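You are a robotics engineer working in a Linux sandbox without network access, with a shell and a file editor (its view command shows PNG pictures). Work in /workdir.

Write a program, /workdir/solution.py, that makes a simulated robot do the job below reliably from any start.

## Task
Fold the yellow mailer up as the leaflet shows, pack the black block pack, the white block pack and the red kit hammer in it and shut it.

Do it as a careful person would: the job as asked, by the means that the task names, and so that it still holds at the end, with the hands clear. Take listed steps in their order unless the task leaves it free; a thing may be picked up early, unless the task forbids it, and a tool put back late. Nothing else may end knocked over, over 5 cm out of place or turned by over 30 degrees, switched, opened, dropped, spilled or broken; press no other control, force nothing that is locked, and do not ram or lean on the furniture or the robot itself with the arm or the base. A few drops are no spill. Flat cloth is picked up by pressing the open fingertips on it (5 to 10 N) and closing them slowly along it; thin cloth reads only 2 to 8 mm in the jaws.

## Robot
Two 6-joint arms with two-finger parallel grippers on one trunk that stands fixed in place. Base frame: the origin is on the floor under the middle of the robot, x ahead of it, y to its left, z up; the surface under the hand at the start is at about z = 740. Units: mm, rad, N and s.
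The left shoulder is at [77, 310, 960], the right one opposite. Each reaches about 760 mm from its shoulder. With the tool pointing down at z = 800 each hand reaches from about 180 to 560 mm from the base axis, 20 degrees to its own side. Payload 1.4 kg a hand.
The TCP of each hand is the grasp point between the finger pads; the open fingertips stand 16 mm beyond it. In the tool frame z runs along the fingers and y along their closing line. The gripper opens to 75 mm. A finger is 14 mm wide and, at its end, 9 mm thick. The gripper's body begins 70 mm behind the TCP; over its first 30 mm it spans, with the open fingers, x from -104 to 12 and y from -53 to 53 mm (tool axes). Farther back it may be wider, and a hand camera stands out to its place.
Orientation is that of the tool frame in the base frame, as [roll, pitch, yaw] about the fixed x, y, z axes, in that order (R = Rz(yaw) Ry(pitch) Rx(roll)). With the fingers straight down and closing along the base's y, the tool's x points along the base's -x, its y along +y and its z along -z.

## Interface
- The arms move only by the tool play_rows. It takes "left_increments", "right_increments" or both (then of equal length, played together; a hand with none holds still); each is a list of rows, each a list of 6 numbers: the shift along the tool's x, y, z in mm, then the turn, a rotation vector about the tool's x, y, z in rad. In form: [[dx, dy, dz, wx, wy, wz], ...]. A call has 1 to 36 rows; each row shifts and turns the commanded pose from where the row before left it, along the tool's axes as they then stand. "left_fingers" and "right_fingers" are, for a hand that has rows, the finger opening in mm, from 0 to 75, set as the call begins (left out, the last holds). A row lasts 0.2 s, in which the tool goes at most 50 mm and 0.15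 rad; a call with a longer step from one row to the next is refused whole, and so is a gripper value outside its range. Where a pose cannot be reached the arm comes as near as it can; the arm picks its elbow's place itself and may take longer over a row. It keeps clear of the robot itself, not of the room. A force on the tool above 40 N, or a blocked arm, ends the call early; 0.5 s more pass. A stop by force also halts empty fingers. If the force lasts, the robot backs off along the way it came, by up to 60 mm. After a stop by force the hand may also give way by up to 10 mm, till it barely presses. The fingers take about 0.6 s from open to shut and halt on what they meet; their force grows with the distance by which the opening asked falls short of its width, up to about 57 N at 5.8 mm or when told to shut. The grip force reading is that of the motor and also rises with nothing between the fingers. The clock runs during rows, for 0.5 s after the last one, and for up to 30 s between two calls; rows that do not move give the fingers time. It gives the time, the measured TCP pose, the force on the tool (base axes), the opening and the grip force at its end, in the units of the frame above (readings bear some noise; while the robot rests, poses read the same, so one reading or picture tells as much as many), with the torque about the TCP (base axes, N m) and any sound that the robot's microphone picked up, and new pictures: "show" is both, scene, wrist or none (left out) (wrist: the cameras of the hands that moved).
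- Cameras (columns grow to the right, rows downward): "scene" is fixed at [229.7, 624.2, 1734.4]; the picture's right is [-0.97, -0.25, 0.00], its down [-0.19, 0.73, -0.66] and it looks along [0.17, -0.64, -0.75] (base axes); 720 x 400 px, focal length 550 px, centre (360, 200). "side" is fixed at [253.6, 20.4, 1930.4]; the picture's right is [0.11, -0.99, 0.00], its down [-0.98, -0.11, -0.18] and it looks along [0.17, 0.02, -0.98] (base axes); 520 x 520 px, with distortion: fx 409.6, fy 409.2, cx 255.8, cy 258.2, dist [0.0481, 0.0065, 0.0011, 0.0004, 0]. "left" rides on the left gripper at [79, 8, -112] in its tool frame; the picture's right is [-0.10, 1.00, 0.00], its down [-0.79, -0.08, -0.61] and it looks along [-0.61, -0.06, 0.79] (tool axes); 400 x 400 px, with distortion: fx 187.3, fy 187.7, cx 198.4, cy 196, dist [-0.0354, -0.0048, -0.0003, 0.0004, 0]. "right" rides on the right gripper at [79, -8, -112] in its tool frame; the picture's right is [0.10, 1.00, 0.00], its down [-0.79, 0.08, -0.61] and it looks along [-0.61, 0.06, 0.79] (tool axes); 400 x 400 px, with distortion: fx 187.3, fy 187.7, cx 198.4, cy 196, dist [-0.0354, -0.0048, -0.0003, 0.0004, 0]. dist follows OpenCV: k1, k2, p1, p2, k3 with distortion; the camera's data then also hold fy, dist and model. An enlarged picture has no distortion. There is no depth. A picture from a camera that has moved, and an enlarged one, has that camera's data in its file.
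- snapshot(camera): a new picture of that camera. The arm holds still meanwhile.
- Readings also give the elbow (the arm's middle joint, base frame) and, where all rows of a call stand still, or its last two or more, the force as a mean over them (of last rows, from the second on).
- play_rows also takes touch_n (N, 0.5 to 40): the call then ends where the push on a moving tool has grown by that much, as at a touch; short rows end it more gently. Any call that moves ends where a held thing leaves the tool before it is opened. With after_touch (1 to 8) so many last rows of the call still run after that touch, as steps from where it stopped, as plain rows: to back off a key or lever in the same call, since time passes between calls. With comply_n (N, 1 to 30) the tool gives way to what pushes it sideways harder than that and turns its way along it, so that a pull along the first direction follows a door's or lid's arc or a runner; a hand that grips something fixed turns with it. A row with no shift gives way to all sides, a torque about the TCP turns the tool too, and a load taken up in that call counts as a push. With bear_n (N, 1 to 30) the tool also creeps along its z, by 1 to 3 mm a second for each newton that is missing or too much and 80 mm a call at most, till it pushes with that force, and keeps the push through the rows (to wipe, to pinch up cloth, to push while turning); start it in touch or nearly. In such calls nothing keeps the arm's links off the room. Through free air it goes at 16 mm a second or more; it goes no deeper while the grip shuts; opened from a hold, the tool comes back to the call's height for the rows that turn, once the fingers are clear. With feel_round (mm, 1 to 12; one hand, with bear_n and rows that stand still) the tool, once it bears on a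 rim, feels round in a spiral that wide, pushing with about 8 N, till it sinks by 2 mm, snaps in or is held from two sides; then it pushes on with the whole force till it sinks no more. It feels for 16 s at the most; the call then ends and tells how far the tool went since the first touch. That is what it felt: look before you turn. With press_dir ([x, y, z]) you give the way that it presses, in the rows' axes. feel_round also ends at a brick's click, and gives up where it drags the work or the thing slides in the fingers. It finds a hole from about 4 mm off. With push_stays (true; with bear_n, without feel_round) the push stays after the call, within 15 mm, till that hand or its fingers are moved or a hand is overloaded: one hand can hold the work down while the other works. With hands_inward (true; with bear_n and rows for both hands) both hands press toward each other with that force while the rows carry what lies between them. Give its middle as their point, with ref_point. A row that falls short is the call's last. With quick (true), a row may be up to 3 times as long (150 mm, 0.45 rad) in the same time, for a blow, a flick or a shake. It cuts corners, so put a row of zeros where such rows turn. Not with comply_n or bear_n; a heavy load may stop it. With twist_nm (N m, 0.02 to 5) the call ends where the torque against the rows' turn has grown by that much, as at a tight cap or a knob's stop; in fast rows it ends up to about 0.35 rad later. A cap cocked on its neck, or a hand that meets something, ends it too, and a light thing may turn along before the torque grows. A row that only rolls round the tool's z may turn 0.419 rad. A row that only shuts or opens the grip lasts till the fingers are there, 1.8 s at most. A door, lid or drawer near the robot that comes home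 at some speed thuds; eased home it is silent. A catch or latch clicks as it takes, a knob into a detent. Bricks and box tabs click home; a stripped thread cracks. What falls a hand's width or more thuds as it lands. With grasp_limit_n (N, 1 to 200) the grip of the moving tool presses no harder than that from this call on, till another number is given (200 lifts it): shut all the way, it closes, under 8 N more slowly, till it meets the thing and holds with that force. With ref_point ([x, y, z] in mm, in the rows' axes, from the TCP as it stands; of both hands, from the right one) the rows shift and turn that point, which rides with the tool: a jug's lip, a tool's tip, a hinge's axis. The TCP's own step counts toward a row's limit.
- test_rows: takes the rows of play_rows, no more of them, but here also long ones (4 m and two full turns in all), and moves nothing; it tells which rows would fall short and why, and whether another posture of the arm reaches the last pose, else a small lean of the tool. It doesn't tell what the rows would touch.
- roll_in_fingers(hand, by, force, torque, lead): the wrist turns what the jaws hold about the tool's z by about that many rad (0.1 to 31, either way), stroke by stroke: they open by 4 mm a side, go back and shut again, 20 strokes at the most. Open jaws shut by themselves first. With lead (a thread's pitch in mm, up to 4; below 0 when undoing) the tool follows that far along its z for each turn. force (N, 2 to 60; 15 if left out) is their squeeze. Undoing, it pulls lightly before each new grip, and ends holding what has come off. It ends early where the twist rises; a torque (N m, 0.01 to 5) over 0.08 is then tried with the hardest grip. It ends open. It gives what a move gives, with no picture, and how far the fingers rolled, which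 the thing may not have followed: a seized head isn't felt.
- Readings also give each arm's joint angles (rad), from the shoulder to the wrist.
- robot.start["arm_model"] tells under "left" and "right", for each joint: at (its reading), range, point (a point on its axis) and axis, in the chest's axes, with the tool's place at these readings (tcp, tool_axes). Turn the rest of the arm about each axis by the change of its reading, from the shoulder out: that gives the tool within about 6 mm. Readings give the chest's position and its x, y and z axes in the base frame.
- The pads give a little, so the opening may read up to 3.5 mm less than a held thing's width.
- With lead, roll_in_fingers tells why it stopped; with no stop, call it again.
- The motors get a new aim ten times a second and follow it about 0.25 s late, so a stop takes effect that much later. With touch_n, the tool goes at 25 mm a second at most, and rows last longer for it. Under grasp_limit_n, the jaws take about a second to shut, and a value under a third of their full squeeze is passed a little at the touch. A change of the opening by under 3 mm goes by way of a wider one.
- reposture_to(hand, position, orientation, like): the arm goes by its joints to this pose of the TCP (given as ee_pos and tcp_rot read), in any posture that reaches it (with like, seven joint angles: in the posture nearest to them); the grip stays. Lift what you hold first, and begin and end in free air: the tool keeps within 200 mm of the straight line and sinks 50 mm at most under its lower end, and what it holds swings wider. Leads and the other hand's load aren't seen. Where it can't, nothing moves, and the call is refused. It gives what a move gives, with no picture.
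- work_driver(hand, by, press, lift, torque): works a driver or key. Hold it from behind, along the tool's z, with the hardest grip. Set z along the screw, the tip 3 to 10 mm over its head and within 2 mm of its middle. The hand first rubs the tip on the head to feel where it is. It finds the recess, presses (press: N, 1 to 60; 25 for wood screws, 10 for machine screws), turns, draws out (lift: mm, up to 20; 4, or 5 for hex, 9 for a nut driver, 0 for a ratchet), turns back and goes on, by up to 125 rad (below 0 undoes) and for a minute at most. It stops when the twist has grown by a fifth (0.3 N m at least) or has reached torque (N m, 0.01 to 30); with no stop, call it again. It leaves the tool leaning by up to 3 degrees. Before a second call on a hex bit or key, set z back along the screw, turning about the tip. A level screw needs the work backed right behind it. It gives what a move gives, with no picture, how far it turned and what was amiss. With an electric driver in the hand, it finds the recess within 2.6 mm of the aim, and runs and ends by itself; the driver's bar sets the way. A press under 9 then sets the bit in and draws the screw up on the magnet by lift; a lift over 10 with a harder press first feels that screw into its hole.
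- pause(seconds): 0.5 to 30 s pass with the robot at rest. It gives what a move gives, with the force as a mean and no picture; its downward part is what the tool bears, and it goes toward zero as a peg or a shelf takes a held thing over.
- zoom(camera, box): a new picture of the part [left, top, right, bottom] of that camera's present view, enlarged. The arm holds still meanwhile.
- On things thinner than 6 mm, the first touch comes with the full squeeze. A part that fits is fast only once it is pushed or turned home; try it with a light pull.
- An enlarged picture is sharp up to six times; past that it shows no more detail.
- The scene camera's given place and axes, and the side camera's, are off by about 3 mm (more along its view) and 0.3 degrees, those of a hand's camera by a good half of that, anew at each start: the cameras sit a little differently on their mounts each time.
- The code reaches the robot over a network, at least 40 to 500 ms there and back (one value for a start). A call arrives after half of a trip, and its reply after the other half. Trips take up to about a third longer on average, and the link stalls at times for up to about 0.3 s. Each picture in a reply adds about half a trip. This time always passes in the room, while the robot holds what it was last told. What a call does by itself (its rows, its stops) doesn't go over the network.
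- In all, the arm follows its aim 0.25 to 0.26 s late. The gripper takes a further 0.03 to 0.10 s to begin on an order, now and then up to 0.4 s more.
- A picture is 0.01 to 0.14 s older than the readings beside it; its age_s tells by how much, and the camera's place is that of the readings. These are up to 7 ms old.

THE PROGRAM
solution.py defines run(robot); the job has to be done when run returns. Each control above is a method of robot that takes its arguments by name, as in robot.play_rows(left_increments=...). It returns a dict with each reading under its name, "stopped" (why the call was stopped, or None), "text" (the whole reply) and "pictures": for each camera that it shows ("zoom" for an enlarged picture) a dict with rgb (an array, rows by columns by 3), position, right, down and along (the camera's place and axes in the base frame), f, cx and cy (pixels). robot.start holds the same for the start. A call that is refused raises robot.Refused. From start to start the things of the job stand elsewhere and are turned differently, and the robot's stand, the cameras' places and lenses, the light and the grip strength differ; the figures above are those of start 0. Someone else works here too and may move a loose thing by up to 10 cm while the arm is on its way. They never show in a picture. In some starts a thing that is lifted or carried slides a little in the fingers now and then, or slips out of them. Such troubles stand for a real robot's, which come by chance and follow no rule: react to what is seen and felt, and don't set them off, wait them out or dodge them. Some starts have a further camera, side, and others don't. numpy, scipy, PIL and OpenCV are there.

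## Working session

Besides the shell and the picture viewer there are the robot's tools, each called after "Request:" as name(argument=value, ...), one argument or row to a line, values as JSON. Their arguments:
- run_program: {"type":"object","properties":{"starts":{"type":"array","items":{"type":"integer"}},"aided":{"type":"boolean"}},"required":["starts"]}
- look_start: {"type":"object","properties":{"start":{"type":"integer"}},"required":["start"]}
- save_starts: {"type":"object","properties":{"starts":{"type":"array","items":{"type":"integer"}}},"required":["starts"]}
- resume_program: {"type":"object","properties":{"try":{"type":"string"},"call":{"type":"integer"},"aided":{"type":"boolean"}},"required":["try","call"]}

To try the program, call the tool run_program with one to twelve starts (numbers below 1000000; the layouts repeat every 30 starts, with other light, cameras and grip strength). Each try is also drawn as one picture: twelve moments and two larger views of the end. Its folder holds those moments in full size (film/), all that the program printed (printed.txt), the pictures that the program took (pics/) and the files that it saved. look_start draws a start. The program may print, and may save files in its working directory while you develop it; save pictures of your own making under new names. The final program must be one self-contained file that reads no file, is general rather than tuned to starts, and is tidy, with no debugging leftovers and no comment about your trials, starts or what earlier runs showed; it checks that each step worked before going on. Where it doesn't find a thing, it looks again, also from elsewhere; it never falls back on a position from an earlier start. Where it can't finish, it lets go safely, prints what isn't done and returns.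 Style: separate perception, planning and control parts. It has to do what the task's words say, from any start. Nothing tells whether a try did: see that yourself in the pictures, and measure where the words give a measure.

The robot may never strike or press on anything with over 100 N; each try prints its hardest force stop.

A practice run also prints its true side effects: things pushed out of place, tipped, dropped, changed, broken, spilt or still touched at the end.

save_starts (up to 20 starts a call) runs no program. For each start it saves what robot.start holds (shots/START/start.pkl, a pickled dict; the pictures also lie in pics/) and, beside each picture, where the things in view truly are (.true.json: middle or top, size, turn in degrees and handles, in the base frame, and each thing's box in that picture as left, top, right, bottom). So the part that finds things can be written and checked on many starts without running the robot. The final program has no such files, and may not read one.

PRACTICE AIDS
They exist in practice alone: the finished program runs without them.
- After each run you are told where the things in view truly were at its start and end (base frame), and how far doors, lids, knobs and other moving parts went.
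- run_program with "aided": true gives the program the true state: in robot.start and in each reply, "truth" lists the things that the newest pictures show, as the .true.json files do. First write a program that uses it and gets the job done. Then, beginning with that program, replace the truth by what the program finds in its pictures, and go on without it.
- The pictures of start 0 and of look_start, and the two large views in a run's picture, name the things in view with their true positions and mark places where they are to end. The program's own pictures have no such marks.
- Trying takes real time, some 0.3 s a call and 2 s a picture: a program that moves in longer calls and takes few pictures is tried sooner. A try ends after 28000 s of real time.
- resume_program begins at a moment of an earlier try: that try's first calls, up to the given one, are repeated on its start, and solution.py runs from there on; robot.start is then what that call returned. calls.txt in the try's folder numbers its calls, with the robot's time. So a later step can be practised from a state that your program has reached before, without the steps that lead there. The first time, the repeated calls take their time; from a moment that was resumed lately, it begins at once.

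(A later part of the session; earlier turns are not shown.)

```bash
cd /workdir/dev; cat p5_moves.py
```

```text
# ---------------------------------------------------------------- planning: the moves that fold card

SETTING = 12
ON_CARD = (0.5, 6.5)
BACK_EAR = "left back ear"
LID_REACH = TUCK_REACH = 42


def pressing(force, point):
    return wrench((0, 0, -force), point)


def jaws(panel, reach, along, lean, side, camera):
    """Fingertips at `reach` from a crease and `along` it, lying in a plane that stands `lean` degrees off `panel`.

    The fingers point at the crease, slanted by `side` toward its +y; `camera` is the sign of the camera's y."""
    return panel @ frame(rot_y(-lean), (reach, along, 0)) @ frame(rot_z(-side) @ pointing((-1, 0, 0), (0, camera, 0)))


def span(angles, name, along, side, camera, lean, hold=0, press=14, play=5):
    """Lift a flap off the table: one fingertip pins the card behind the crease, the other takes the flap's edge."""
    crease = crease_frames(angles)[name]
    outward = crease[:3, 0]
    edge = PANELS[name].length + play
    opening = min(75, edge - 1)
    start = jaws(crease, edge - opening / 2, along, 88, side, camera)
    heel = apply(crease, (edge - opening - 9 + play / 2, along, 1.6))
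    middle = start[:3, 3]
    touch = ("table", *PANELS)

    def turned(degrees):
        return hinge(heel, crease[:3, 1], -degrees) @ start

    up = dict(angles, **{name: lean})
    swing = [Way(turned(a), pressing(press, heel), dict(angles, **{name: a})) for a in np.linspace(4, lean, 12)]
    free = shifted(turned(lean), 5 * (UP - outward))
    return [
        Step("over", [Way(shifted(start, z * UP), angles=angles) for z in (60, 11)], opening, touch=touch),
        Step("press", [Way(start), Way(start, pressing(press, middle))], opening, pace=3, touch=touch),
        Step("close", [Way(start, pressing(press, middle))], 0, 70, grip=15, touch=touch, rows=9, holds=(edge - 24, 80)),
        Step("span", swing, None, 70, touch=touch, hold=hold),
        Step("open", [Way(turned(lean), pressing(2, heel), up), Way(free)], 75, touch=touch),
        Step("away", [Way(shifted(turned(0.7 * lean), 60 * UP), angles=dict(angles, **{name: set_angle(lean)}))], 75,
             pace=20, touch=touch),
    ]


def seize(angles, name, to, depth, along, side, camera, grips=(200,), press=0, least=26):
    """Pinch a raised flap with jaws that stand at the angle `to`; as they shut, the flap rises to that angle."""
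    crease = crease_frames(dict(angles, **{name: 0}))[name]
    length = PANELS[name].length
    rest = angles[name]
    touch = ("table", name, PANELS[name].parent)

    def width(angle):
        return depth * np.tan(np.radians(to - angle)) + CARD

    def pose(angle, offset):
        edge = crease @ frame(origin=(length * cos(angle), 0, length * sin(angle)))
        return jaws(edge @ frame(rot_y(-to), rot_y(-to) @ (0, 0, offset - CARD / 2)), -depth, along, 0, side, camera)

    opening = min(75, max(least, width(rest) + 14))
    start = pose(rest, width(rest) / 2)
    load = pressing(press, apply(crease, (0, along, 0)))
    steps = [Step("over", [Way(backed(start, depth + d), angles=angles) for d in (20, 4)], opening, touch=touch),
             Step("down", [Way(start)], opening, pace=5, touch=touch),
             Step("close", [Way(start, load)], 0, width(rest), grip=12, touch=touch, rows=5)]
    marks = np.linspace(rest, to, len(grips) + 1)
    for grip, low, high in zip(grips, marks, marks[1:]):
        ways = [Way(pose(a, width(a) / 2), load, dict(angles, **{name: a})) for a in np.linspace(low, high, 6)]
        steps.append(Step("squeeze", ways, 0, width(high), grip=grip, touch=touch))
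    steps[-1].holds = (0.5, 12)
    return steps


def swing(name, course, reach, along, side, camera, loads, touch=()):
    """Carry a pinched panel through a course of crease angles."""
    ways = [Way(jaws(crease_frames(angles)[name], reach, along, 0, side, camera), load, angles)
            for angles, load in zip(course, loads)]
    return Step("swing", ways, None, 3, touch=(name, *touch), holds=(0.5, 12))


def let_go(way, opening, distance=55, touch=()):
    return [Step("let go", [Way(way.pose, angles=way.angles)], opening, touch=touch, rows=2),
            Step("away", [Way(backed(way.pose, distance))], opening, pace=15, touch=touch)]


def course(angles, names, marks, stride=6):
    """Crease angles from mark to mark, in small strides."""
    marks = np.array(marks, float).reshape(len(marks), -1)
    rows = [marks[0]]
    for a, b in zip(marks, marks[1:]):
        rows += list(np.linspace(a, b, int(np.ceil(abs(b - a).max() / stride)) + 1)[1:])
    return [dict(angles, **dict(zip(names, row))) for row in rows]


def holding(angles, kept, names):
    """The moments that hold these creases at their angles."""
    frames = crease_frames(angles)
    return wrench(moment=sum(-frames[n][:3, 1] * crease_moment(n, angles[n], kept.get(n, 0)) for n in names))


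def swing_back_wall(marks, angles, side, kept=0, stride=6):
    """Carry the back wall by its pinched left ear past marks of the wall's and the ear's angles."""
    def load(state):
        press = np.interp(crease_moment("back", state["back"], kept), (0, 270, 400, 440), (1, 2, 6, 9))
        return holding(state, {"back": kept}, ("back",)) + wrench((-0.2 * press, 0, -press), (66.5, 106, 0))

    states = course(angles, ("back", BACK_EAR), marks, stride)
    return swing(BACK_EAR, states, 40, -50, side, 1, [load(state) for state in states])


def seize_back_wall(angles, side):
    """The steps that pinch the back wall's left ear, and the wall's and the ear's angles then."""
    to = max(angles[BACK_EAR] + 3, np.interp(angles["back"], (0, 30), (52, 35)))
    return seize(angles, BACK_EAR, to, PANELS[BACK_EAR].length - 40, -50, side, 1), (angles["back"], to)


def lift_back_wall(angles, side):
    """Bend the back wall up a little, which takes the lid off the table and makes the blank shorter."""
    steps, start = seize_back_wall(angles, side)
    if angles["back"] > 24:
        return steps
    return steps + [swing_back_wall([start, (35, 35), (78, 28)], angles, side),
                    swing_back_wall([(78, 28), (38, 38)], angles, side, kept=36)]


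def raise_back_wall(angles, side):
    """Swing the back wall far over by its left ear, so that it springs back to nearly upright."""
    steps, start = seize_back_wall(angles, side)
    marks = [(30, 35), (60, 15), (90, 0), (115, -15), (135, -32), (148, -45)]
    further = swing_back_wall([(148, -45), (154, -45)], angles, side, stride=2)
    for way in further.ways:
        way.load = pressing(3, (66.5, 106, 0))
    return steps + [swing_back_wall([start] + [mark for mark in marks if mark[0] > start[0] + 12], angles, side), further,
                    Step("ease", further.ways[::-1], None, 3, pace=6, touch=further.touch),
                    swing_back_wall([(142, -40), (120, -22), (92, -8)], angles, side, kept=86, stride=10)]


def lean_on_wall(angles, rotation, along=-45, force=18, reach=56):
    """Press on the back wall while the other hand holds it folded over, and let go of it again."""
    def way(back, push):
        state = dict(angles, back=back, lid=min(0, 1.8 * (150 - back)))
        panel = crease_frames(state)["back"]
        load = wrench(push * np.array([-sin(11), 0, -cos(11)]), apply(panel, (reach, along, 0)))
        return Way(fingertip_on(panel, reach, along, rotation), load, state)

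    start, touch = way(138, 0).pose, ("back", "lid")
    lean = [way(back, push) for back, push in zip(np.linspace(142, 158, 5), np.linspace(8, force, 5))]
    return [Step("over", [Way(backed(start, d), angles=dict(angles, back=140)) for d in (60, 12)], 0, touch=touch),
            Step("touch", [way(140, 5), lean[0]], 0, pace=4, touch=touch),
            Step("lean", lean[1:], 0, pace=4, touch=touch, hold=SETTING),
            Step("off", [way(150, 8), way(142, 2), Way(start), Way(backed(start, 70))], 0, pace=6, touch=touch)]


def raise_front_wall(angles, along, side, camera, to=88, depth=24):
    """Swing the front wall far over, so that it springs back to nearly upright."""
    over = course(angles, ("front",), [to, 152])
    back = course(angles, ("front",), [152, 88], 10)[1:]
    reach = PANELS["front"].length - depth

    def load(state, kept):
        press = np.interp(crease_moment("front", state["front"], kept), (0, 270, 440), (1, 4, 9))
        return holding(state, {"front": kept}, ("front",)) + pressing(press, (-66.5, -along, 0))

    grips = (20, 32, 200) if to - angles["front"] > 50 else (200,)
    there, home = (swing("front", part, reach, along, side, camera, [load(state, kept) for state in part])
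                   for part, kept in ((over, 0), (back, 86)))
    there.hold = SETTING
    return seize(angles, "front", to, depth, along, side, camera, grips) + [there, home]


def stand_up(angles, name, along, side, camera, press, depth=17):
    """Pinch a flap that stands a little off the table and fold it past upright; it ends held at its ease."""
    states = course(angles, (name,), [68, 102]) + course(angles, (name,), [102, 60], 14)[1:]
    foot = apply(crease_frames(angles)[name], (0, along, 0))
    loads = [holding(state, {name: 0 if i < 7 else 50}, (name,)) + pressing(press, foot) for i, state in enumerate(states)]
    return seize(angles, name, 68, depth, along, side, camera, (24, 200), press=press) + [
        swing(name, states, PANELS[name].length - depth, along, side, camera, loads)]


def pinch(angles, name, reach, along, side, camera, opening=36):
    """Take hold of a panel that stands free."""
    pose = jaws(crease_frames(angles)[name], reach, along, 0, side, camera)
    return [Step("over", [Way(backed(pose, 70), angles=angles), Way(backed(pose, 35))], opening),
            Step("down", [Way(pose)], opening, pace=7, touch=(name,)),
            Step("close", [Way(pose)], 0, 3, grip=200, touch=(name,), rows=6, holds=ON_CARD)]


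def hold_front_wall(angles, hand, to, side=32):
    """Pinch the front wall near one end and set it upright, so that the hand can hold and carry the box."""
    states, s = course(angles, ("front",), [angles["front"], to + 0.01]), SIGN[hand]
    grip = (47, -58 * s, side * s, -s)
    return pinch(angles, "front", *grip) + [swing("front", states, *grip, [NO_LOAD] * len(states))]


def drag(shift, rotation, force=9):
    """Slide the flat blank over the table under the shut fingertips."""
    start, touch = frame(rotation, (0, 0, 3)), ("table", *PANELS)
    end = shifted(start, shift + min(0.3 * np.linalg.norm(shift), 18) * unit(shift))

    def way(pose, press, pull=0):
        return Way(pose, wrench(pull * unit(shift) - press * UP, pose[:3, 3]))

    return [Step("over", [Way(shifted(start, z * UP)) for z in (60, 10)], 0, touch=touch),
            Step("press", [Way(start), way(start, force)], 0, pace=3, touch=touch),
            Step("drag", [way(pose, force, 0.4 * force) for pose in (start, end)], 0, pace=8, touch=touch),
            Step("off", [way(end, force / 2), Way(end), Way(shifted(end, 50 * UP))], 0, touch=touch)]


def fingertip_on(panel, reach, along, rotation, middle=0, half=8):
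    """The pose in which a fingertip, turned so, touches a panel's underside at this point.

    The tip lies within `half` of `middle` on the closing line: by default it is that of the shut fingers."""
    normal = panel[:3, 2]
    support = abs(normal @ rotation) @ (7, half, 0)
    return frame(rotation, apply(panel, (reach, along, -CARD / 2)) - support * normal - middle * rotation[:, 1])


def leaning(toward, tilt, roll):
    """A hand that leans by `tilt` toward a heading; with no roll its camera is on the upper side."""
    return rot_z(toward) @ rot_y(tilt) @ DOWN @ rot_z(roll)


def push_way(state, name, reach, along, rotation, moments=None, middle=0, half=8):
    """A fingertip on a panel's underside that puts these moments on creases, as far as its friction lets it."""
    frames = crease_frames(state)
    panel = frames[name]
    pose = fingertip_on(panel, reach, along, rotation, middle, half)
    if not moments:
        return Way(pose, angles=state)
    point = apply(panel, (reach, along, 0))
    normal, slide = moments[name] / reach * panel[:3, 2], np.zeros(3)
    for other, moment in moments.items():
        if other != name:
            lever = np.cross(point - frames[other][:3, 3], frames[other][:3, 1])
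            flat = lever - lever @ panel[:3, 2] * panel[:3, 2]
            slide += flat * (moment - lever @ normal) / (flat @ flat + 100)
    slide *= min(1, 0.65 * np.linalg.norm(normal) / (np.linalg.norm(slide) + 1e-9))
    return Way(pose, wrench(normal + slide, point), state)


def between(first, last, share):
    return leaning(*(first + np.subtract(last, first) * np.clip(share, 0, 1)))


def push_round(angles, name, first, last, most, reach, along, hold=0):
    """Push an ear or a wing round with the shut fingers, and ease off as it springs back."""
    kept, rest = (0.654 if hold else 0.557) * most - 7, angles.get(name, 0)
    along = np.copysign(along, PANELS[name].corners[:, 1].mean())

    def way(angle, kept=None):
        moments = None if kept is None else {name: crease_moment(name, angle, kept)}
        if moments:
            moments[PANELS[name].parent] = 25
        return push_way(dict(angles, **{name: angle}), name, reach, along, between(first, last, angle / most), moments)

    start, end = way(rest - 17).pose, way(kept - 17).pose
    there = Step("push", [way(a, rest) for a in np.linspace(rest, most, 18)], 0, touch=(name,))
    there.hold = hold
    beside = shifted(start, 26 * crease_frames(angles)[name][:3, 0])
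    return [Step("over", [Way(backed(beside, 60), angles=angles), Way(backed(beside, 30)), Way(beside), Way(start)], 0), there,
            Step("back", [way(a, kept) for a in np.linspace(most, kept, 6)], 0, touch=(name,)),
            Step("away", [Way(end), Way(backed(end, 70))], 0, pace=15, touch=(name,))]


def crease_tuck(angles, along, side, camera, most, lid, to=28, depth=38):
    """Pinch the tuck and bend it over, leaning the lid back meanwhile."""
    reach = PANELS["tuck"].length - depth
    over = course(angles, ("tuck", "lid"), [(to, angles.get("lid", 0)), (most, lid)])
    kept = set_angle(most) + 8
    back = course(angles, ("tuck", "lid"), [(most, lid), (kept, 0)], 10)[1:]

    def load(state, kept):
        frames = crease_frames(state)
        push = (crease_moment("lid", state["lid"]) - crease_moment("tuck", state["tuck"], kept)) / PANELS["lid"].length
        return holding(state, {"tuck": kept}, ("tuck",)) + wrench(push * frames["lid"][:3, 2], frames["tuck"][:3, 3])

    there, home = (swing("tuck", part, reach, along, side, camera, [load(state, k) for state in part], ("lid",))
                   for part, k in ((over, 0), (back, kept)))
    there.hold = SETTING
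    return (seize(angles, "tuck", to, depth, along, side, camera, least=60) + [there, home]
            + let_go(home.ways[-1], 40, depth + 15, ("tuck",)))


def fold_wing(angles, side, lean, pitch, along, most=126, reach=44, opening=66):
    """Push a wing of the lid round with one finger, then squeeze it flat against the lid, so that it stays upright.

    The lid gives way at first, and must be back up when the wing nears the rim."""
    s, name = SIDES[side], f"{side} wing"
    rest, lid = angles.get(name, 0), angles.get("lid", 0)
    touch = (name, "lid")

    def way(angle, pushing=True):
        give = np.interp(angle - rest, (0, 15, 45, 80, 105), (6, 24, 20, 4, 0)) if pushing and rest < 30 else 0
        rotation = rot_y(-pitch * np.clip(1 - angle / 110, 0, 1)) @ rot_x(-s * lean) @ DOWN @ rot_z(90 * s)
        state = dict(angles, lid=lid + give, **{name: angle})
        moments = {name: crease_moment(name, angle, rest), "lid": 5 * give} if pushing else None
        way = push_way(state, name, reach, -s * along, rotation, moments, -np.sign(rotation[0, 1]) * (opening / 2 + 4), 4)
        way.angles = dict(state, lid=lid + give / 2)
        return way

    start, there = way(rest - 17, False).pose, [way(a) for a in np.linspace(rest, most, 20)]
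    beside = shifted(start, 26 * crease_frames(angles)[name][:3, 0])
    end = there[-1].pose
    shut = shifted(end, (crease_frames(angles)["lid"][0, 3] - 3 - end[0, 3], 0, 0))
    free = shifted(end, (0, s * 45, 0))
    return [Step("over", [Way(backed(beside, 40), angles=angles), Way(backed(beside, 20)), Way(beside), Way(start)], opening),
            Step("push", there, opening, touch=touch),
            Step("squeeze", [Way(shut, angles=dict(angles, **{name: 175}))], 0, 6, grip=200, pace=6, touch=touch, rows=7),
            Step("open", [Way(end, angles=there[-1].angles)], opening, pace=6, touch=touch),
            Step("away", [Way(free, angles=dict(angles, **{name: 95})), Way(backed(free, 30))], opening, touch=touch)]


def tipping(side):
    """The turn that lifts one side's flap off the table."""
    return hinge((0, -SIDES[side] * 108, 0), (SIDES[side], 0, 0), 11)


def roll_wall(angles, side, flat_tilt, tilt, along, low=50):
    """Push a side flap up and over the ears from below, then straddle it and squeeze its tabs into their slots."""
    s = SIDES[side]
    names = [f"{side} {part}" for part in ("outer", "top", "inner")]
    touch = (*names, f"{side} front ear", f"{side} back ear")

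    def way(outer, top, inner, lean, opening, pushing=1.0):
        state = dict(angles, **dict(zip(names, (outer, top, inner))))
        frames = crease_frames(state)
        panel = frames[names[2]]
        rotation = rot_x(-s * lean) @ rot_y(-np.interp(outer, (15, 70), (flat_tilt, tilt))) @ DOWN
        reach = np.interp(outer + top + inner, (30, 70, 200, 270), (55, 52, 52, 45))
        point = apply(panel, (reach, -s * along, 0))
        arms = [np.cross(point - frames[n][:3, 3], (s, 0, 0))[1:] for n in names[::2]]
        moments = -np.interp(outer, (0, 80, 90), (50, 170, 290)), -np.interp(top, (0, 14), (0, 140))
        force = np.r_[0, np.linalg.lstsq(np.array(arms), moments, rcond=0.2)[0]]
        pose = fingertip_on(panel, reach, -s * along, rotation, -s * (opening / 2 + 4), 4)
        return Way(pose, wrench(pushing * force, point), state)

    def stretch(name, first, last, count, **options):
        return Step(name, [way(*row) for row in np.linspace(first, last, count + 1)[1:]], last[4], touch=touch, slack=20, **options)

    marks = [(20, 5, 4, low, 0, 1), (54, 7, 7, 23, 0, 1), (71, 7, 7, 23, 75, 1), (90, 12, 12, 23, 75, 1),
             (90, 45, 14, 23, 75, 1), (90, 78, 14, 23, 75, 1), (90, 86, 44, 10, 75, 1),
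             (90, 88, 60, 4, 50, 0.6), (90, 90, 74, 0, 27, 0.3), (90, 90, 90, 0, 8, 0)]
    under = way(*marks[0]).pose
    under = shifted(under, (0, 0, 36 - under[2, 3]))
    squeeze = stretch("squeeze", marks[-2], marks[-1], 3, grip=200, rows=9)
    squeeze.fingers = 0
    end = squeeze.ways[-1].pose
    high = shifted(end, 16 * UP)
    return [
        Step("over", [Way(shifted(under, (0, s * 48, z)), angles=angles) for z in (40, 0)], 0),
        Step("under", [Way(under)], 0, touch=touch),
        *(stretch("roll", a, b, 1 + (a[4] == b[4]) * int(sum(b[:3]) - sum(a[:3])) // 7) for a, b in zip(marks, marks[1:-1])), squeeze,
        Step("again", [Way(end), Way(high)], 14, touch=touch, rows=3),
        Step("grip", [Way(high)], 0, 8, grip=12, touch=touch, rows=6),
        Step("seat", [Way(high, pressing(11, end[:3, 3])), Way(end, pressing(22, end[:3, 3]))], None, 8, pace=4, touch=touch),
        Step("ease", [Way(end)], None, 8, touch=touch),
        Step("let go", [Way(end)], 36, touch=touch, rows=2),
        Step("away", [Way(backed(end, d)) for d in (40, 80)], 36, pace=15, touch=touch)]


def press_on(angles, point, rotation, opening, force, touch=("table", *PANELS)):
    """Set the fingertips down on a point and press."""
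    pose = frame(rotation, np.add(point, (0, 0, abs(rotation[2]) @ (7, opening / 2 + 8, 0))))
    return [Step("over", [Way(shifted(pose, z * UP), angles=angles) for z in (60, 12)], opening, touch=touch),
            Step("press", [Way(pose), Way(pose, pressing(force, point))], opening, pace=3, touch=touch)]


def closing_forces(state, rest):
    """The forces on the tuck and on the lid that hold both at their angles and leave the box where it is."""
    frames = crease_frames(state)
    push = (crease_moment("tuck", state["tuck"], rest) + 40) / TUCK_REACH
    missing = 125 + 2.6 * state["lid"] - push * (TUCK_REACH + PANELS["lid"].length * cos(state["tuck"]))
    on_tuck, on_lid = push * frames["tuck"][:3, 2], max(3, missing / LID_REACH) * frames["lid"][:3, 2]
    drag = np.clip((on_tuck + on_lid)[0], 0, 0.3 * np.linalg.norm(on_lid))
    return on_tuck, on_lid + drag * frames["lid"][:3, 0]


def tuck_course(angles, most=114):
    """The lid's and the tuck's angles while the tuck is folded under, and while it goes in."""
    names = ("lid", "tuck")
    return (course(angles, names, [(44, angles["tuck"] + 24), (48, 95), (50, most)], 5),
            course(angles, names, [(50, most), (68, most)], 3)[1:])


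def push_tuck(angles, first, last, along):
    """Bring the lid down by its tuck, fold the tuck under with the shut fingers and lead it in behind the front wall."""
    lid, rest = angles["lid"], angles["tuck"]

    def way(state, force=(0, 0, 0)):
        rotation = between(first, last, (state["tuck"] + state["lid"] - 50) / 120)
        pose = fingertip_on(crease_frames(state)["tuck"], TUCK_REACH, along, rotation)
        return Way(pose, wrench(force, pose[:3, 3]), state)

    fold, enter = tuck_course(angles)
    lower = course(angles, ("lid", "tuck"), [(lid, rest), (lid + 8, rest + 14), (44, rest + 24)], 5)
    start, end = way(dict(angles, tuck=rest - 20)).pose, way(dict(enter[-1], tuck=100)).pose
    down = [way(state, -UP * np.interp(state["lid"] - lid, (0, 10, 20, 32), (0, 1.6, 2.3, 3.4))) for state in lower]
    return [Step("over", [Way(shifted(start, 35 * UP), angles=angles), Way(start)], 0),
            Step("lower", down, 0, touch=("tuck",)),
            Step("fold", [way(state, closing_forces(state, rest)[0]) for state in fold], 0, touch=("tuck",)),
            Step("enter", [way(state, closing_forces(state, rest)[0]) for state in enter], 0, touch=("tuck", "front")),
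            Step("away", [Way(backed(shifted(end, (-x, 0, 4)), d), angles=dict(enter[-1], tuck=103))
                          for x, d in ((0, 0), (10, 15), (10, 60))], 0, touch=("tuck",))]


def steady_lid(angles, rotation, along):
    """Hold the box by its lid, and lower the lid, while the other hand works on the tuck."""
    def way(state, force=None):
        pose = fingertip_on(crease_frames(state)["lid"], LID_REACH, along, rotation)
        return Way(pose, wrench(closing_forces(state, angles["tuck"])[1] if force is None else force, pose[:3, 3]), state)

    fold, enter = tuck_course(angles)
    start = way(fold[0], (0, 0, 0))
    normal = crease_frames(fold[0])["lid"][:3, 2]
    return [Step("over", [Way(shifted(start.pose, -d * normal), angles=fold[0]) for d in (50, 10)], 0, touch=("lid",)),
            Step("press", [start, way(fold[0], (-0.7, 0, -2.5))], 0, pace=3, touch=("lid",)),
            Step("fold", [way(state) for state in fold], 0, touch=("lid",)),
            Step("enter", [way(state) for state in enter], 0, touch=("lid",)),
            Step("away", [way(enter[-1], (-1.5, 0, -9))] * 3, 0, touch=("lid",))]


def press_lid(angles, rotation, along, reach=112, force=8):
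    """Press the lid shut and keep it down until its crease has set."""
    def way(lid, push):
        state = dict(angles, lid=lid, tuck=np.interp(lid, (62, 90), (106, 90)))
        panel = crease_frames(state)["lid"]
        return Way(fingertip_on(panel, reach, along, rotation), pressing(push, apply(panel, (reach, along, 0))), state)

    start, end = way(angles["lid"] - 8, 0).pose, way(90, 0).pose
    down = Step("shut", [way(lid, 4) for lid in np.linspace(angles["lid"], 90, 8)] + [way(90, force)], 0, pace=6, touch=("lid", "tuck"))
    down.hold = SETTING
    return [Step("over", [Way(shifted(start, 40 * UP), angles=angles), Way(start)], 0), down,
            Step("away", [Way(end), Way(shifted(end, 70 * UP))], 0, pace=6, touch=("lid", "tuck"))]


def right_back_wall(angles, side, rotation, reach=34, along=60):
    """Nudge the back wall upright by a wing of the lid, so that its ears no longer prop up the side wall's rim."""
    name = f"{side} wing"

    def way(back, bend):
        state = dict(angles, back=back, lid=angles.get("lid", 0) + bend, **{name: angles.get(name, 0) + bend})
        return push_way(state, name, reach, -SIDES[side] * along, rotation, {name: 3 * max(bend, 0)})

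    start = way(76, -4).pose
    beside = shifted(start, (0, SIDES[side] * 40, 0))
    return [Step("over", [Way(backed(beside, 30), angles=dict(angles, back=80)), Way(beside), Way(start)], 0),
            Step("nudge", [way(82, 0), way(88, 4), way(88, 14), way(88, 0)], 0, pace=6, touch=(name,)),
            Step("away", [Way(start), Way(beside), Way(backed(beside, 30))], 0, pace=15, touch=(name,))]


def press_rim(angles, side, tilt, along, force=20):
    """Press a double wall down by its rim, so that its tabs click home."""
    point = (along, SIDES[side] * 101, 75)
    touch = [f"{side} {part}" for part in ("outer", "top", "inner", "front ear", "back ear")]
    steps = press_on(angles, point, rot_y(-tilt) @ DOWN, 0, force, touch)
    steps[0].ways[0].pose = backed(steps[0].ways[1].pose, 25)
    on = steps[1].ways[0].pose
    return steps + [Step("off", [Way(on), Way(backed(on, 35))], 0, pace=6, touch=touch)]


# ---------------------------------------------------------------- planning: the moves that pack

def grip_on(item, pitch, flip, lean=0):
    """The fingertips' pose in an item's frame when they hold it low down, leaning by `pitch` along it."""
    rotation = rot_x(lean) @ rot_z(180 * flip) @ rot_y(-pitch) @ DOWN
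    lowest = abs(rotation[2]) @ (7, item.width / 2 + 8, 0)
    return frame(rotation, (item.grip_at + 6 * rotation[0, 2], 0, lowest + 1))


def item_balls(item, pose):
    """Spheres along an item's outline."""
    return moved_balls(pose, np.c_[item.outline + (0, 0, 11), np.full(len(item.outline), 2)])


def pick_up(item, pose, pitch, flip, lean):
    """Lift an item; the fingertips are set down lightly on what it lies on."""
    grip, opening = pose @ grip_on(item, pitch, flip, lean), min(75, item.width + 24)
    touch, holds = ("table", "floor", "clutter"), (item.width - 6, item.width + 5)
    low = Way(grip, pressing(2, grip[:3, 3]))
    return [Step("over", [Way(shifted(grip, 60 * UP))], opening, touch=touch),
            Step("down", [Way(shifted(grip, 25 * UP)), Way(grip), low], opening, pace=6, touch=touch, slack=13),
            Step("close", [low], 0, item.width, grip=35, touch=touch, rows=7, holds=holds),
            Step("lift", [Way(shifted(grip, z * UP)) for z in (0, 15, 60)], None, item.width, touch=touch, holds=holds)]


def put_down(item, grip):
    """Lower an item into the box until the fingertips are at `grip`, and let it go."""
    opening, touch, holds = max(26, item.width + 8), ("table", "floor"), (item.width - 6, item.width + 5)
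    high = shifted(grip, (102 - grip[2, 3]) * UP)
    return [Step("over", [Way(high)], None, item.width, touch=touch, holds=holds),
            Step("down", [Way(blend(grip, high, share)) for share in (0.7, 0.4, 0.15)] + [Way(grip, pressing(1, grip[:3, 3]))],
                 None, item.width, pace=7, touch=touch, slack=25),
            Step("open", [Way(grip)], opening, touch=touch, rows=3),
            Step("away", [Way(blend(grip, high, share)) for share in (0.3, 1)], opening, touch=touch)]


def pull_nearer(item, pose, way_round, tilt, roll, distance):
    """Hook two fingers behind an item that lies too far off, and pull it across its length."""
    toward = np.array([0, way_round, 0])
    behind = item.width / 2 + 15 + 14 * np.tan(np.radians(tilt))
    start = pose @ frame(leaning(90 * way_round, tilt, roll), (item.grip_at, -way_round * behind, 4 + 7 * sin(tilt)))
    end, touch = shifted(start, (distance + 8) * pose[:3, :3] @ toward), ("table", "clutter")
    clear = shifted(end, -10 * pose[:3, :3] @ toward)
    return [Step("over", [Way(shifted(start, 50 * UP))], 40, touch=touch),
            Step("down", [Way(start)], 40, pace=6, touch=touch),
            Step("pull", [Way(blend(start, end, share)) for share in (0.3, 0.6, 1)], 40, pace=6, touch=touch),
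            Step("away", [Way(clear), Way(shifted(clear, 50 * UP))], 40, touch=touch)]
```

```bash
cd /workdir/dev; cat p6_arms.py p7_bench.py x_dev.py mock.py
```

```text
# ---------------------------------------------------------------- control

class Trouble(Exception):
    """A step did not go as planned."""


class Arms:
    """Moves the fingertips along true poses in the base frame, allowing for the arms' errors and softness."""

    def __init__(self, robot, errors):
        self.robot, self.reply, self.errors, self.heard = robot, robot.start, errors, ""
        self.command = {hand: read_tip(self.reply, hand) for hand in HANDS}
        self.load = {hand: NO_LOAD for hand in HANDS}
        self.adrift = set()

    def call(self, control, **arguments):
        try:
            reply = getattr(self.robot, control)(**arguments)
        except self.robot.Refused as refusal:
            raise Trouble(str(refusal)) from refusal
        if "time" in reply:
            self.reply = reply
            self.heard += "".join(line for line in reply["text"].splitlines() if line.startswith("heard"))
        return reply

    def joints(self, hand):
        return read_joints(self.reply, hand)

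    def tip(self, hand):
        return self.errors[hand].true_tip(self.joints(hand))

    def width(self, hand):
        return self.reply[hand + "_width"]

    def balls(self, hand):
        return arm_balls(hand, self.joints(hand) + self.errors[hand].zeros, self.width(hand))

    def view(self, camera, picture):
        """A picture that was taken just now, made ready for measuring."""
        arms = np.vstack([arm_balls(hand, self.joints(hand), self.width(hand)) if hand == camera else self.balls(hand)
                          for hand in HANDS])
        if camera not in HANDS:
            return View(picture, arms)
        view = View(picture, arms, camera, self.joints(camera), read_tip(self.reply, camera))
        view.camera = self.errors[camera].true_camera(view.joints, view.mount)
        return view

    def snapshot(self, camera):
        return self.view(camera, self.call("snapshot", camera=camera)["pictures"][camera])

    def aim(self, hand):
        """The true pose that the hand is told to hold, less the lead that makes its load."""
        joints = solve_joints(hand, self.command[hand])[0]
        bend = np.zeros(6)
        for _ in range(3):
            bend = joint_bends(hand, joints - bend + self.errors[hand].zeros, self.load[hand])
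        return self.errors[hand].true_tip(joints - bend)

    def shortfall(self, hand, direction):
        """The further force along a direction that would bring the fingertips level with their aim."""
        return direction @ (self.aim(hand) - self.tip(hand))[:3, 3] / (direction @ compliance(hand, self.joints(hand)) @ direction)

    def follow(self, paths, pace=10, least=1, **options):
        """Play ways, given in the base frame, for one hand or for both in step; raises Trouble where the robot stops."""
        last, poses = [Way(self.aim(hand), self.load[hand]) for hand in paths], {hand: [] for hand in paths}
        for ways in zip(*paths.values()):
            strides = np.max([(*gap(a.pose, b.pose), np.linalg.norm(b.load[:3] - a.load[:3])) for a, b in zip(last, ways)], 0)
            count = int(np.ceil(max(*strides / (pace, 6.5, 2), 0.1)))
            for hand, a, b in zip(paths, last, ways):
                for share in np.arange(1, count + 1) / count:
                    joints = self.errors[hand].motor_joints(blend(a.pose, b.pose, share), a.load + share * (b.load - a.load))
                    poses[hand].append(forward(hand, joints))
                self.load[hand] = b.load
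            last = ways
        self.send({hand: rows + rows[-1:] * (least - len(rows)) for hand, rows in poses.items()}, **options)

    def send(self, poses, **options):
        count = max(map(len, poses.values()))
        for first in range(0, count, 36):
            increments, ends = {}, {}
            for hand, row_poses in poses.items():
                chain = [self.command[hand], *row_poses[first:first + 36]]
                changes = [TIP @ inverse(a) @ b @ inverse(TIP) for a, b in zip(chain, chain[1:])]
                increments[hand + "_increments"] = [[float(x) for x in (*change[:3, 3], *rotvec(change))] for change in changes]
                ends[hand] = chain[-1]
            reply = self.call("play_rows", **increments, **options)
            self.command.update(ends)
            if reply["stopped"] or "out of reach" in reply["text"]:
                self.adrift.update(poses)
            if reply["stopped"]:
                for hand in poses:
                    self.command[hand], self.load[hand] = read_tip(reply, hand), NO_LOAD
                raise Trouble(reply["stopped"])

    def realign(self, hand):
        """In free air: where the robot's commanded pose may have parted from the one kept here, make them one again."""
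        distance, angle = gap(self.command[hand], read_tip(self.reply, hand))
        if hand in self.adrift or distance > 9 or angle > 3:
            if distance > 25:
                self.command[hand] = read_tip(self.reply, hand)
            pose = self.command[hand] @ inverse(TIP)
            self.call("reposture_to", hand=hand, position=pose[:3, 3].tolist(), like=list(self.reply[hand + "_joint angles"]),
                      orientation=Rotation.from_matrix(pose[:3, :3]).as_euler("xyz").tolist())
            self.adrift.discard(hand)

    def play(self, place, **steps):
        """Carry out a step, planned in the frame `place`, for one hand or one for each, and check how it ends."""
        options, paths = {}, {}
        for hand, step in steps.items():
            paths[hand] = [Way(place @ way.pose, move_wrench(place, way.load)) for way in step.ways]
            if step.fingers is not None:
                options[hand + "_fingers"] = float(step.fingers)
            if step.grip:
                options["grasp_limit_n"] = step.grip
        self.follow(paths, min(step.pace for step in steps.values()), max(step.rows for step in steps.values()), **options)
        for hand, step in steps.items():
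            if step.holds and not step.holds[0] < self.width(hand) < step.holds[1]:
                raise Trouble(f"the {hand} fingers do not hold what they should")
            if gap(self.aim(hand), self.tip(hand))[0] > step.slack:
                raise Trouble(f"the {hand} hand is held back")
            if step.hold:
                self.call("pause", seconds=step.hold)

    def glide(self, hand, stations, opening=None):
        """Go through free air by the joints, past stations given as true poses."""
        joints, poses = solve_joints(hand, self.command[hand])[0], []
        for station in stations:
            target = self.errors[hand].motor_joints(station, NO_LOAD)
            fine = [forward(hand, q) for q in np.linspace(joints, target, 9)]
            strides = np.array([gap(a, b) for a, b in zip(fine, fine[1:])]).max(0) * 8
            count = int(np.ceil(max(strides[0] / 35, strides[1] / 7.5, 0.1)))
            poses += [forward(hand, q) for q in np.linspace(joints, target, count + 1)[1:]]
            joints = target
        self.load[hand] = NO_LOAD
        self.send({hand: poses}, **({} if opening is None else {hand + "_fingers": float(opening)}))
        self.realign(hand)


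# ---------------------------------------------------------------- control: two hands at one mailer

OTHER = {"left": "right", "right": "left"}
PARK = {"left": frame(rot_y(-10) @ DOWN, (330, 360, 980)), "right": frame(rot_y(-10) @ DOWN, (330, -500, 980))}
TABLE_POINTS = np.array([(x, y) for x in (350, 530) for y in (-260, -80, 100, 280, 420)])


class Bench:
    """Joins what is seen, planned and done: it keeps the picture of the mailer true while the hands work on it."""

    def __init__(self, robot):
        self.sight = Sight()
        self.arms = Arms(robot, self.sight.errors)
        self.first_views = [self.arms.view(*entry) for entry in robot.start["pictures"].items()]
        self.mounts = {view.hand: view.mount for view in self.first_views}
        self.fixed_cameras = [name for name in robot.start["pictures"] if name not in HANDS]
        self.clutter, self.holder, self.worked, self.lying = None, None, set(), {}

    @property
    def place(self):
        return self.sight.place

    @property
    def angles(self):
        return self.sight.angles

    def expect(self, angles):
        """Note the angles that creases should have by now; those that change will be measured with more care."""
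        self.worked.update(name for name, angle in angles.items() if abs(angle - self.angles[name]) > 4)
        self.sight.angles = {**self.angles, **angles}

    def room(self, hand):
        return Room(self.sight.errors[hand], self.place, self.angles, self.clutter, self.arms.balls(OTHER[hand]))

    def go(self, hand, pose, opening=None, cargo=NO_BALLS):
        if gap(self.arms.aim(hand), pose) < (1, 1) and opening is None:
            return
        stations = self.room(hand).route(self.arms.aim(hand), pose, max(self.arms.width(hand), opening or 0), cargo)
        if stations is None:
            raise Trouble(f"the {hand} hand finds no free way")
        self.arms.glide(hand, stations, opening)

    def park(self, hand):
        if self.holder == hand:
            self.release(hand)
        self.go(hand, PARK[hand])

    def plan(self, room, make, seeds, strides, enough=8):
        """The steps that `make` gives for the values, near some seeds, that leave room enough."""
        steps = make(*search(lambda *values: room.score(make(*values)), seeds, strides, enough)[0])
        least, what, step = min(room.margins(steps))
        if least < -4:
            raise Trouble(f"the {room.hand} hand has no room for '{step}' because of {what}")
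        return steps

    def play(self, **steps):
        for way in (way for step in steps.values() for way in step.ways if way.angles):
            self.expect(way.angles)
        self.arms.play(self.place, **steps)

    def perform(self, hand, steps, approach=True):
        if approach:
            self.go(hand, self.place @ steps[0].ways[0].pose, steps[0].fingers)
        for step in steps:
            self.play(**{hand: step})

    def attempt(self, hand, make, seeds, strides, enough=8):
        self.perform(hand, self.plan(self.room(hand), make, seeds, strides, enough))

    def steer(self, lead, direction, limits, extra=0.0, **steps):
        """Play steps in short stretches, and let one hand push harder along a direction for as long as it lags."""
        for first in [*range(0, len(steps[lead].ways), 3), -1]:
            parts = {hand: Step(step.name, step.ways[first:][:3]) for hand, step in steps.items()}
            along = direction(parts[lead].ways[-1].angles)
            parts[lead].ways = [Way(way.pose, way.load + wrench(extra * along, way.pose[:3, 3]), way.angles)
                                for way in parts[lead].ways]
            self.play(**parts)
            extra = np.clip(extra + 0.8 * self.arms.shortfall(lead, self.place[:3, :3] @ along), *limits)
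        return extra

    def stance(self, hand):
        """Where a hand is told to be and what it puts on, in the mailer's frame."""
        return Way(inverse(self.place) @ self.arms.aim(hand), move_wrench(inverse(self.place), self.arms.load[hand]))

    def hold(self, hand, to):
        """Hold the box down by its front wall, with that wall at this angle."""
        if self.holder != hand:
            self.park(OTHER[hand])
            self.attempt(hand, partial(hold_front_wall, self.angles, hand, to), [(32,)], (3,), 5)
            self.holder, pose = hand, self.stance(hand).pose
            self.play(**{hand: Step("press", [Way(pose, pressing(5, pose[:3, 3]))], holds=ON_CARD)})

    def carry(self, hand, target):
        """Slide the mailer to another place by the panel that a hand holds."""
        stance, grip = self.stance(hand), inverse(self.place) @ self.arms.tip(hand)
        moves = [blend(np.eye(4), inverse(self.place) @ target, share) for share in np.linspace(0, 1, 8)]
        shift = (moves[-1] @ stance.pose - stance.pose)[:3, 3]
        pull = (1.2 - 0.3 * stance.load[2]) * shift / max(np.linalg.norm(shift), 15)
        ways = [Way(move @ stance.pose, move_wrench(move, stance.load)) for move in moves]
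        ways = [Way(way.pose, way.load + wrench(pull, way.pose[:3, 3])) for way in ways[1:]] + ways[-1:]
        try:
            self.play(**{hand: Step("carry", ways, holds=(0.5, 12))})
        finally:
            self.sight.place = on_table(self.arms.tip(hand) @ inverse(grip))

    def release(self, hand, opening=50):
        self.holder = None
        self.perform(hand, let_go(self.stance(hand), opening), approach=False)

    def lift_off(self, hand):
        pose = self.stance(hand).pose
        self.play(**{hand: Step("off", [Way(shifted(pose, z * UP)) for z in (0, 12, 60)])})

    def withdraw(self):
        """After trouble: stop pushing, let go, and take both hands away from the mailer."""
        self.expect({name: max(self.sight.measured[name], set_angle(self.angles[name])) for name in self.worked})
        for hand in sorted(HANDS, key=lambda hand: hand == self.holder):
            if self.room(hand).clearance(solve_joints(hand, self.arms.aim(hand)[None])[0], self.arms.width(hand)) < 12:
                with suppress(Trouble):
                    width = self.arms.width(hand)
                    self.arms.follow({hand: [Way(self.arms.tip(hand))]}, least=3,
                                     **{hand + "_fingers": min(75.0, width + 25 * (width > 0.5))})
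                    self.arms.follow({hand: [Way(pose) for pose in self.room(hand).way_out(self.arms.aim(hand), self.arms.width(hand))]})
            with suppress(Trouble):
                self.go(hand, PARK[hand])
        self.holder = None

    def picture_from(self, hand, pose):
        self.go(hand, pose, 75)
        return self.arms.snapshot(hand)

    def view_over(self, point):
        """A picture from the left hand that looks down on a point."""
        pose = overhead_view(self.room("left"), self.mounts["left"], self.arms.aim("left"), np.array(point))
        if pose is None:
            raise Trouble("the left hand cannot look there")
        return self.picture_from("left", pose)

    def spot(self, name):
        """Find an item: where it lay last, or else anywhere on the table."""
        item, last = ITEMS[name], self.lying[name][:2, 3]
        for middle in [last, *sorted(TABLE_POINTS, key=lambda point: np.linalg.norm(point - last))]:
            with suppress(Trouble):
                pose, fit = item.find(self.view_over((*middle, BOARD)), BOARD, middle, 130)
                if fit > 0.7 * item.sure and np.linalg.norm(pose[:2, 3] - middle) > 40:
                    pose, fit = item.find(self.view_over(pose[:3, 3]), BOARD, pose[:2, 3], 40)
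                if fit > item.sure:
                    self.lying[name] = pose
                    return pose
        raise Trouble(f"the {name} is not to be found")

    def look(self, hand, count=2):
        """Measure the mailer's place and creases with a hand's camera; look for it farther off if it is not where expected."""
        for shift in (0, 60, 150):
            if shift:
                views = views + [self.arms.snapshot(camera) for camera in self.fixed_cameras]
                self.sight.place = locate(views, self.place, self.angles, shift, shift / 3)
            expected = self.sight.loosened(self.worked)
            poses = telling_views(self.room(hand), self.mounts[hand], self.arms.aim(hand), expected.mailer_variance(), count)
            views = [self.picture_from(hand, pose) for pose in poses]
            if views and self.sight.measure(views, self.worked):
                self.worked = set()
                return
        raise Trouble("the mailer cannot be made out")


# ---------------------------------------------------------------- dev harness
import pickle,sys,os,time,traceback
np.set_printoptions(precision=1,suppress=True,linewidth=200)
LOG=open('log.txt','w')
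def log(*a): print(*a,file=LOG,flush=True)
def brief(o,n=2): return ' | '.join('%d %s@%s'%x for x in sorted(o)[:n])
def short(n): return ''.join(w[0] for w in n.split()) if ' ' in n else n[0].upper()
def pl(p): return '(%.0f,%.0f,%.1f)'%(p[0,3],p[1,3],heading(p))
class DevArms(Arms):
    n=0
    def call(s,control,**k):
        s.n+=1; r=super().call(control,**k)
        if 'time' in r:
            for l in r['text'].split('\n'):
                if not l.startswith(('stops so far','time:','left_','right_','chest ','left joints allow','right joints allow')): log('   TEXT',s.n,l[:170])
        if control=='reposture_to': log('   REALIGN',s.n,k['hand'])
        if 'truth' in r: s.truth={t['name']:t for t in r['truth']}; s.seen.update(s.truth)
        return r
    def view(s,camera,picture):
        v=super().view(camera,picture)
        v.raw=(picture,np.vstack([arm_balls(h,s.joints(h),s.width(h)) if h==camera else s.balls(h) for h in HANDS]),v.hand,v.joints,read_tip(s.reply,camera) if v.hand else np.eye(4))
        return v
def _find(s,view,ground,middle,reach,f=Item.find):
    pose,fit=f(s,view,ground,middle,reach); n=[k for k,v in ITEMS.items() if v is s][0]; t=DevArms.me.seen.get(n); e=''
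    if t: e='true (%.0f,%.0f,%.0f,%.0f)'%(*t['centre'],t['yaw'])
    log('  find',n[:5],pl(pose),'z%.0f fit %.2f'%(ground,fit),e); pickle.dump((view.raw,view.camera,n,ground,middle,reach,t),open(f'find{DevArms.me.n}{n[0]}.pkl','wb')); return pose,fit
Item.find=_find
BaseArms=Arms; Arms=DevArms
def true_state(T):
    out={}
    for n in CREASES:
        for k,t in T.items():
            if 'now' in t and k.endswith('mailer '+{'front':'front wall','back':'back wall','tuck':'tuck flap'}.get(n,n.replace('outer','outer wall').replace('top','wall top').replace('inner','inner wall').replace('wing','lid wing'))): out[n]=t['now']
    m=T.get('yellow mailer'); M=table_place(*m['centre'][:2],m['yaw']+90) if m else None
    if 'lid' not in out and M is not None and 'back' in out:
        for k,t in T.items():
            if 'lid wing' in k:
                a=M[:3,:3].T@t['axis']; g=np.degrees(np.arctan2(a[2],a[0]))-out['back']; out['lid']=(g+60)%180-60
    return M,out
def plain(S): return {k:v for k,v in vars(S).items() if k not in('measure','errors')}|{'angles':dict(S.angles),'ev':{h:S.errors[h].values for h in HANDS}}
def unplain(S,d): vars(S).update(d); S.errors.update({h:ArmErrors(h,v) for h,v in d['ev'].items()}); return S
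class Dev(Job):
    fix=True; verbose=1
    def __init__(s,robot):
        DevArms.seen={}; super().__init__(robot); DevArms.me=s.arms; s.gauge=None; s.looks=0; s.t0=time.process_time(); s.stage=0
        m=s.sight.measure
    def save(s,name):
        a={k:v for k,v in vars(s.arms).items() if k not in('robot','errors')}; a['reply']=dict(a['reply'],pictures={})
        pickle.dump(({k:v for k,v in vars(s).items() if k not in('arms','first_views','survey_views','sight','clutter')},plain(s.sight),s.clutter and vars(s.clutter),a),open(f's{s.arms.n}.pkl','wb'))
    def load(s,path):
        j,si,c,a=pickle.load(open('/workdir/runs/'+path+'.pkl','rb')); vars(s).update(j); unplain(s.sight,si)
        s.clutter=Clutter.__new__(Clutter); vars(s.clutter).update(c); vars(s.arms).update(a); s.t0=time.process_time()
    def plan(s,room,make,seeds,strides,enough=8):
        t=time.process_time(); v,b=search(lambda *v:room.score(make(*v)),seeds,strides,enough); m=room.margins(make(*v))
        if min(m)[0]<4 or s.verbose>1: log('  plan',room.hand[0],np.round(v),brief(m),'%.1fs'%(time.process_time()-t))
        return super().plan(room,make,[v],np.multiply(strides,0),enough)
    def best_place(s,seeds,work,carrier=None,strides=(16,16,4)):
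        t=time.process_time(); p=super().best_place(seeds,work,carrier,strides); r=s.rooms_at(p,work,carrier)
        log('  place',pl(p),'slide %.0f'%r[-1],brief([m for h,a,st in work for m in s.room(h).changed(place=p,arm=NO_BALLS,angles=a).margins(st)]) if min(r[:-1])<4 else '','%.1fs'%(time.process_time()-t)); return p
    def play(s,**steps):
        try: super().play(**steps)
        finally:
            for h,st in steps.items():
                t=inverse(s.place)@s.arms.tip(h); g=inverse(s.place)@s.arms.aim(h); e=t[:3,3]-g[:3,3]
                if s.verbose>1 or np.linalg.norm(e)>12: log('   ',s.arms.n,st.name,h[0],np.round(t[:3,3]).astype(int),'err',np.round(e).astype(int),'%.0fdeg'%gap(t,g)[1],'w',s.arms.width(h),s.changes())
    def changes(s):
        M,A=true_state(getattr(s.arms,'truth',{})); old=vars(s).setdefault('told',{}); new={n:a for n,a in A.items() if abs(a-old.get(n,0))>2}; old.update(new)
        txt=' '.join('%s=%.0f'%(short(n),a) for n,a in new.items())
        if M is not None and s.gauge is not None:
            d=inverse(s.place)@s.gauge@M
            if gap(d,old.get('M',np.eye(4)))>(3,0) or gap(d,old.get('M',np.eye(4)))[1]>1.5: txt+=' M%s'%pl(d); old['M']=d
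        return txt
    def compare(s):
        M,A=true_state(s.arms.seen); txt=''
        if M is not None:
            if s.gauge is None: s.gauge=s.place@inverse(M); log('  gauge',(s.place-M)[:3,3],'%.1f'%heading(s.gauge))
            M=on_table(s.gauge@M); d=inverse(M)@s.place; txt='d%s'%pl(d)
            if s.fix and (np.linalg.norm(d[:2,3])>22 or abs(heading(d))>5): s.sight.place=M; txt+=' FIXED'
        for n in CREASES:
            a=s.angles[n]; new=abs(a-s.shown.get(n,0))>3 if hasattr(s,'shown') else False; off=n in A and abs(a-A[n])>3
            if new or off: txt+=' %s=%.0f'%(short(n),a)+('[%.0f]'%A[n] if n in A else '')
            if n in A and s.fix and abs(a-A[n])>12 and n.split()[-1] not in('top','inner'): s.sight.angles[n]=A[n]; txt+='!'
        s.shown=dict(s.angles); return txt,M,A
    def look(s,hand,count=2):
        got=[]; sight=s.sight
        def measure(views,worked):
            pre=plain(sight); t=time.process_time(); ok=Sight.measure(sight,views,worked); got.append((pre,[v.raw for v in views],set(worked),time.process_time()-t)); return ok
        sight.measure=measure; s.arms.seen={}
        try: super().look(hand,count)
        finally:
            del sight.measure; txt,M,A=s.compare()
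            if got: pickle.dump((got,M,A),open(f'look{s.arms.n}.pkl','wb')); log(s.arms.n,'t%d'%s.arms.reply['time'],'look',hand[0],pl(s.place),'%.2f'%getattr(sight,'share',0),'x%d'%len(got) if len(got)>1 else '',txt)
            s.save('s')
    def survey(s):
        super().survey(); log(s.arms.n,'survey',pl(s.place),'back',s.clutter.back,s.compare()[0]); log('  items',[(pl(p),[t['centre'][:2] for k,t in s.arms.seen.items() if k==n]) for n,p in s.lying.items()])
    def recover(s,trouble,hand):
        log(s.arms.n,'TROUBLE',trouble); s.zoom(); super().recover(trouble,hand)
    def zoom(s,cams=('scene','side'),p=(0,0,50),size=420):
        for v,cam in zip([v for v in s.first_views if not v.hand],s.fixed_cameras):
            if cam in cams:
                q=apply(s.place,p); uv=v.pixels(q); r=size/2*v.picture['f']/np.linalg.norm(q-v.camera[:3,3]); H,W=v.card.shape; rx=r*W/H
                with suppress(Exception): s.arms.call('zoom',camera=cam,box=[int(max(0,uv[0]-rx)),int(max(0,uv[1]-r)),int(min(W,uv[0]+rx)),int(min(H,uv[1]+r))])
    def work(s,first=None,last=99):
        for i,(name,stage) in enumerate(s.stages().items()):
            if (s.stage if first is None else first)<=i<=last:
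                s.stage=i; s.save('s'); log('==',i,name,'call',s.arms.n,'t%d'%s.arms.reply['time'],'cpu%d'%(time.process_time()-s.t0))
                try: stage()
                except Exception as e:
                    log('FAILED',repr(e),'' if isinstance(e,(Unfinished,ZeroDivisionError)) else traceback.format_exc()[-700:]); s.zoom(); return
        s.stage=last+1; s.save('s'); log('== end call',s.arms.n,'t%d'%s.arms.reply['time'],'cpu%d'%(time.process_time()-s.t0))
import sys,os,glob,json,pickle,time
os.makedirs('/tmp/mock',exist_ok=True); os.chdir('/tmp/mock')
src=''.join(open(f).read() for f in sorted(glob.glob('/workdir/dev/p[0-9]_*.py')))+open('/workdir/dev/x_dev.py').read()
open('/tmp/mock/mocked.py','w').write(src); exec(compile(src,'/tmp/mock/mocked.py','exec'))
LOG=sys.stdout
class Fake(DevArms):
    def call(s,control,**k):
        s.n+=1
        if control=='pause': s.reply['time']+=k['seconds']
        if control=='play_rows':
            s.reply['time']+=.7+.2*max(len(k.get(h+'_increments',())) for h in HANDS)
            for h in HANDS:
                if h+'_fingers' in k: s.reply[h+'_width']=k[h+'_fingers']
                for r in k.get(h+'_increments',()): assert np.linalg.norm(r[:3])<50 and np.linalg.norm(r[3:])<.15,('row',r)
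                if reach_margin(h,s.command[h])<2: log('   REACH',h[0],s.n,'%.0f'%reach_margin(h,s.command[h]))
        return dict(s.reply,stopped=None,text='')
    def joints(s,h): return solve_joints(h,s.aim(h))[0]
    def play(s,place,**steps):
        steps={h:copy(st) for h,st in steps.items()}; w={h:st.width for h,st in steps.items()}
        for st in steps.values(): st.holds=None
        super().play(place,**steps)
        for h in w:
            if w[h] is not None: s.reply[h+'_width']=w[h]
        if any(st.name=='seat' for st in steps.values()) : s.heard+='click click'
        if any(st.name=='press' and st.ways[-1].pose[2,3]>70 for st in steps.values()) : s.heard+='click'
    def realign(s,h): pass
    def snapshot(s,c): s.reply['time']+=.5
Arms=Fake
class Mock(Dev):
    def save(s,n): pass
    def zoom(s,*a): pass
    def survey(s):
        m=s.T['yellow mailer']; s.sight.place=table_place(*m['centre'][:2],m['yaw']+90)
        s.clutter=Clutter(s.first_views,s.place); 
        for h in HANDS: s.arms.glide(h,[PARK[h]])
        s.lying={n:frame(rot_z(s.T[n]['yaw']),(*s.T[n]['centre'][:2],748)) for n in ITEMS}
        def find(item,view,ground,middle,reach):
            n=[k for k,v in ITEMS.items() if v is item][0]
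            return (s.lying[n] if reach!=25 else frame(origin=(*middle,ground))),1
        Item.find=find
        log('start',pl(s.place),s.clutter.edge,s.clutter.back)
    def play(s,**steps):
        super().play(**steps)
        for st in steps.values():
            if st.name=='pull':
                d=s.place[:3,:3]@(st.ways[-1].pose-st.ways[0].pose)[:3,3]; p=s.arms.tip('left'); n=min(s.lying,key=lambda n:np.linalg.norm((s.lying[n]-p)[:3,3])); s.lying[n]=shifted(s.lying[n],40*unit(d)); log('PULL',n)
    def look(s,hand,count=2):
        a=s.sight.angles
        if s.arms.heard.count('click'): pass
        if s.real_looks:
            for p in telling_views(s.room(hand),s.mounts[hand],s.arms.aim(hand),s.sight.loosened(s.worked).mailer_variance(),count): s.picture_from(hand,p)
        if s.real_looks: log(s.arms.n,'look',hand[0],pl(s.place),' '.join('%s=%.0f'%(short(n),a[n]) for n in s.worked)); s.worked=set()
class R: pass
def mock(k,real=True,last=99,cls=Mock):
    r=R(); r.start=pickle.load(open(f'/workdir/shots/{k}/start.pkl','rb')); d=cls(r); d.real_looks=real
    d.T={t['name']:t for f in glob.glob(f'/workdir/shots/{k}/pics/*.true.json') for t in json.load(open(f))['things']}
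    d.recover=lambda t,h:(log('TROUBLE',t),1/0); d.work(0,last); return d
if __name__=='__main__':
    for k in sys.argv[1:]: log('#### start',k); mock(int(k),len(sys.argv)<3,int(os.environ.get('LAST',99)))
```

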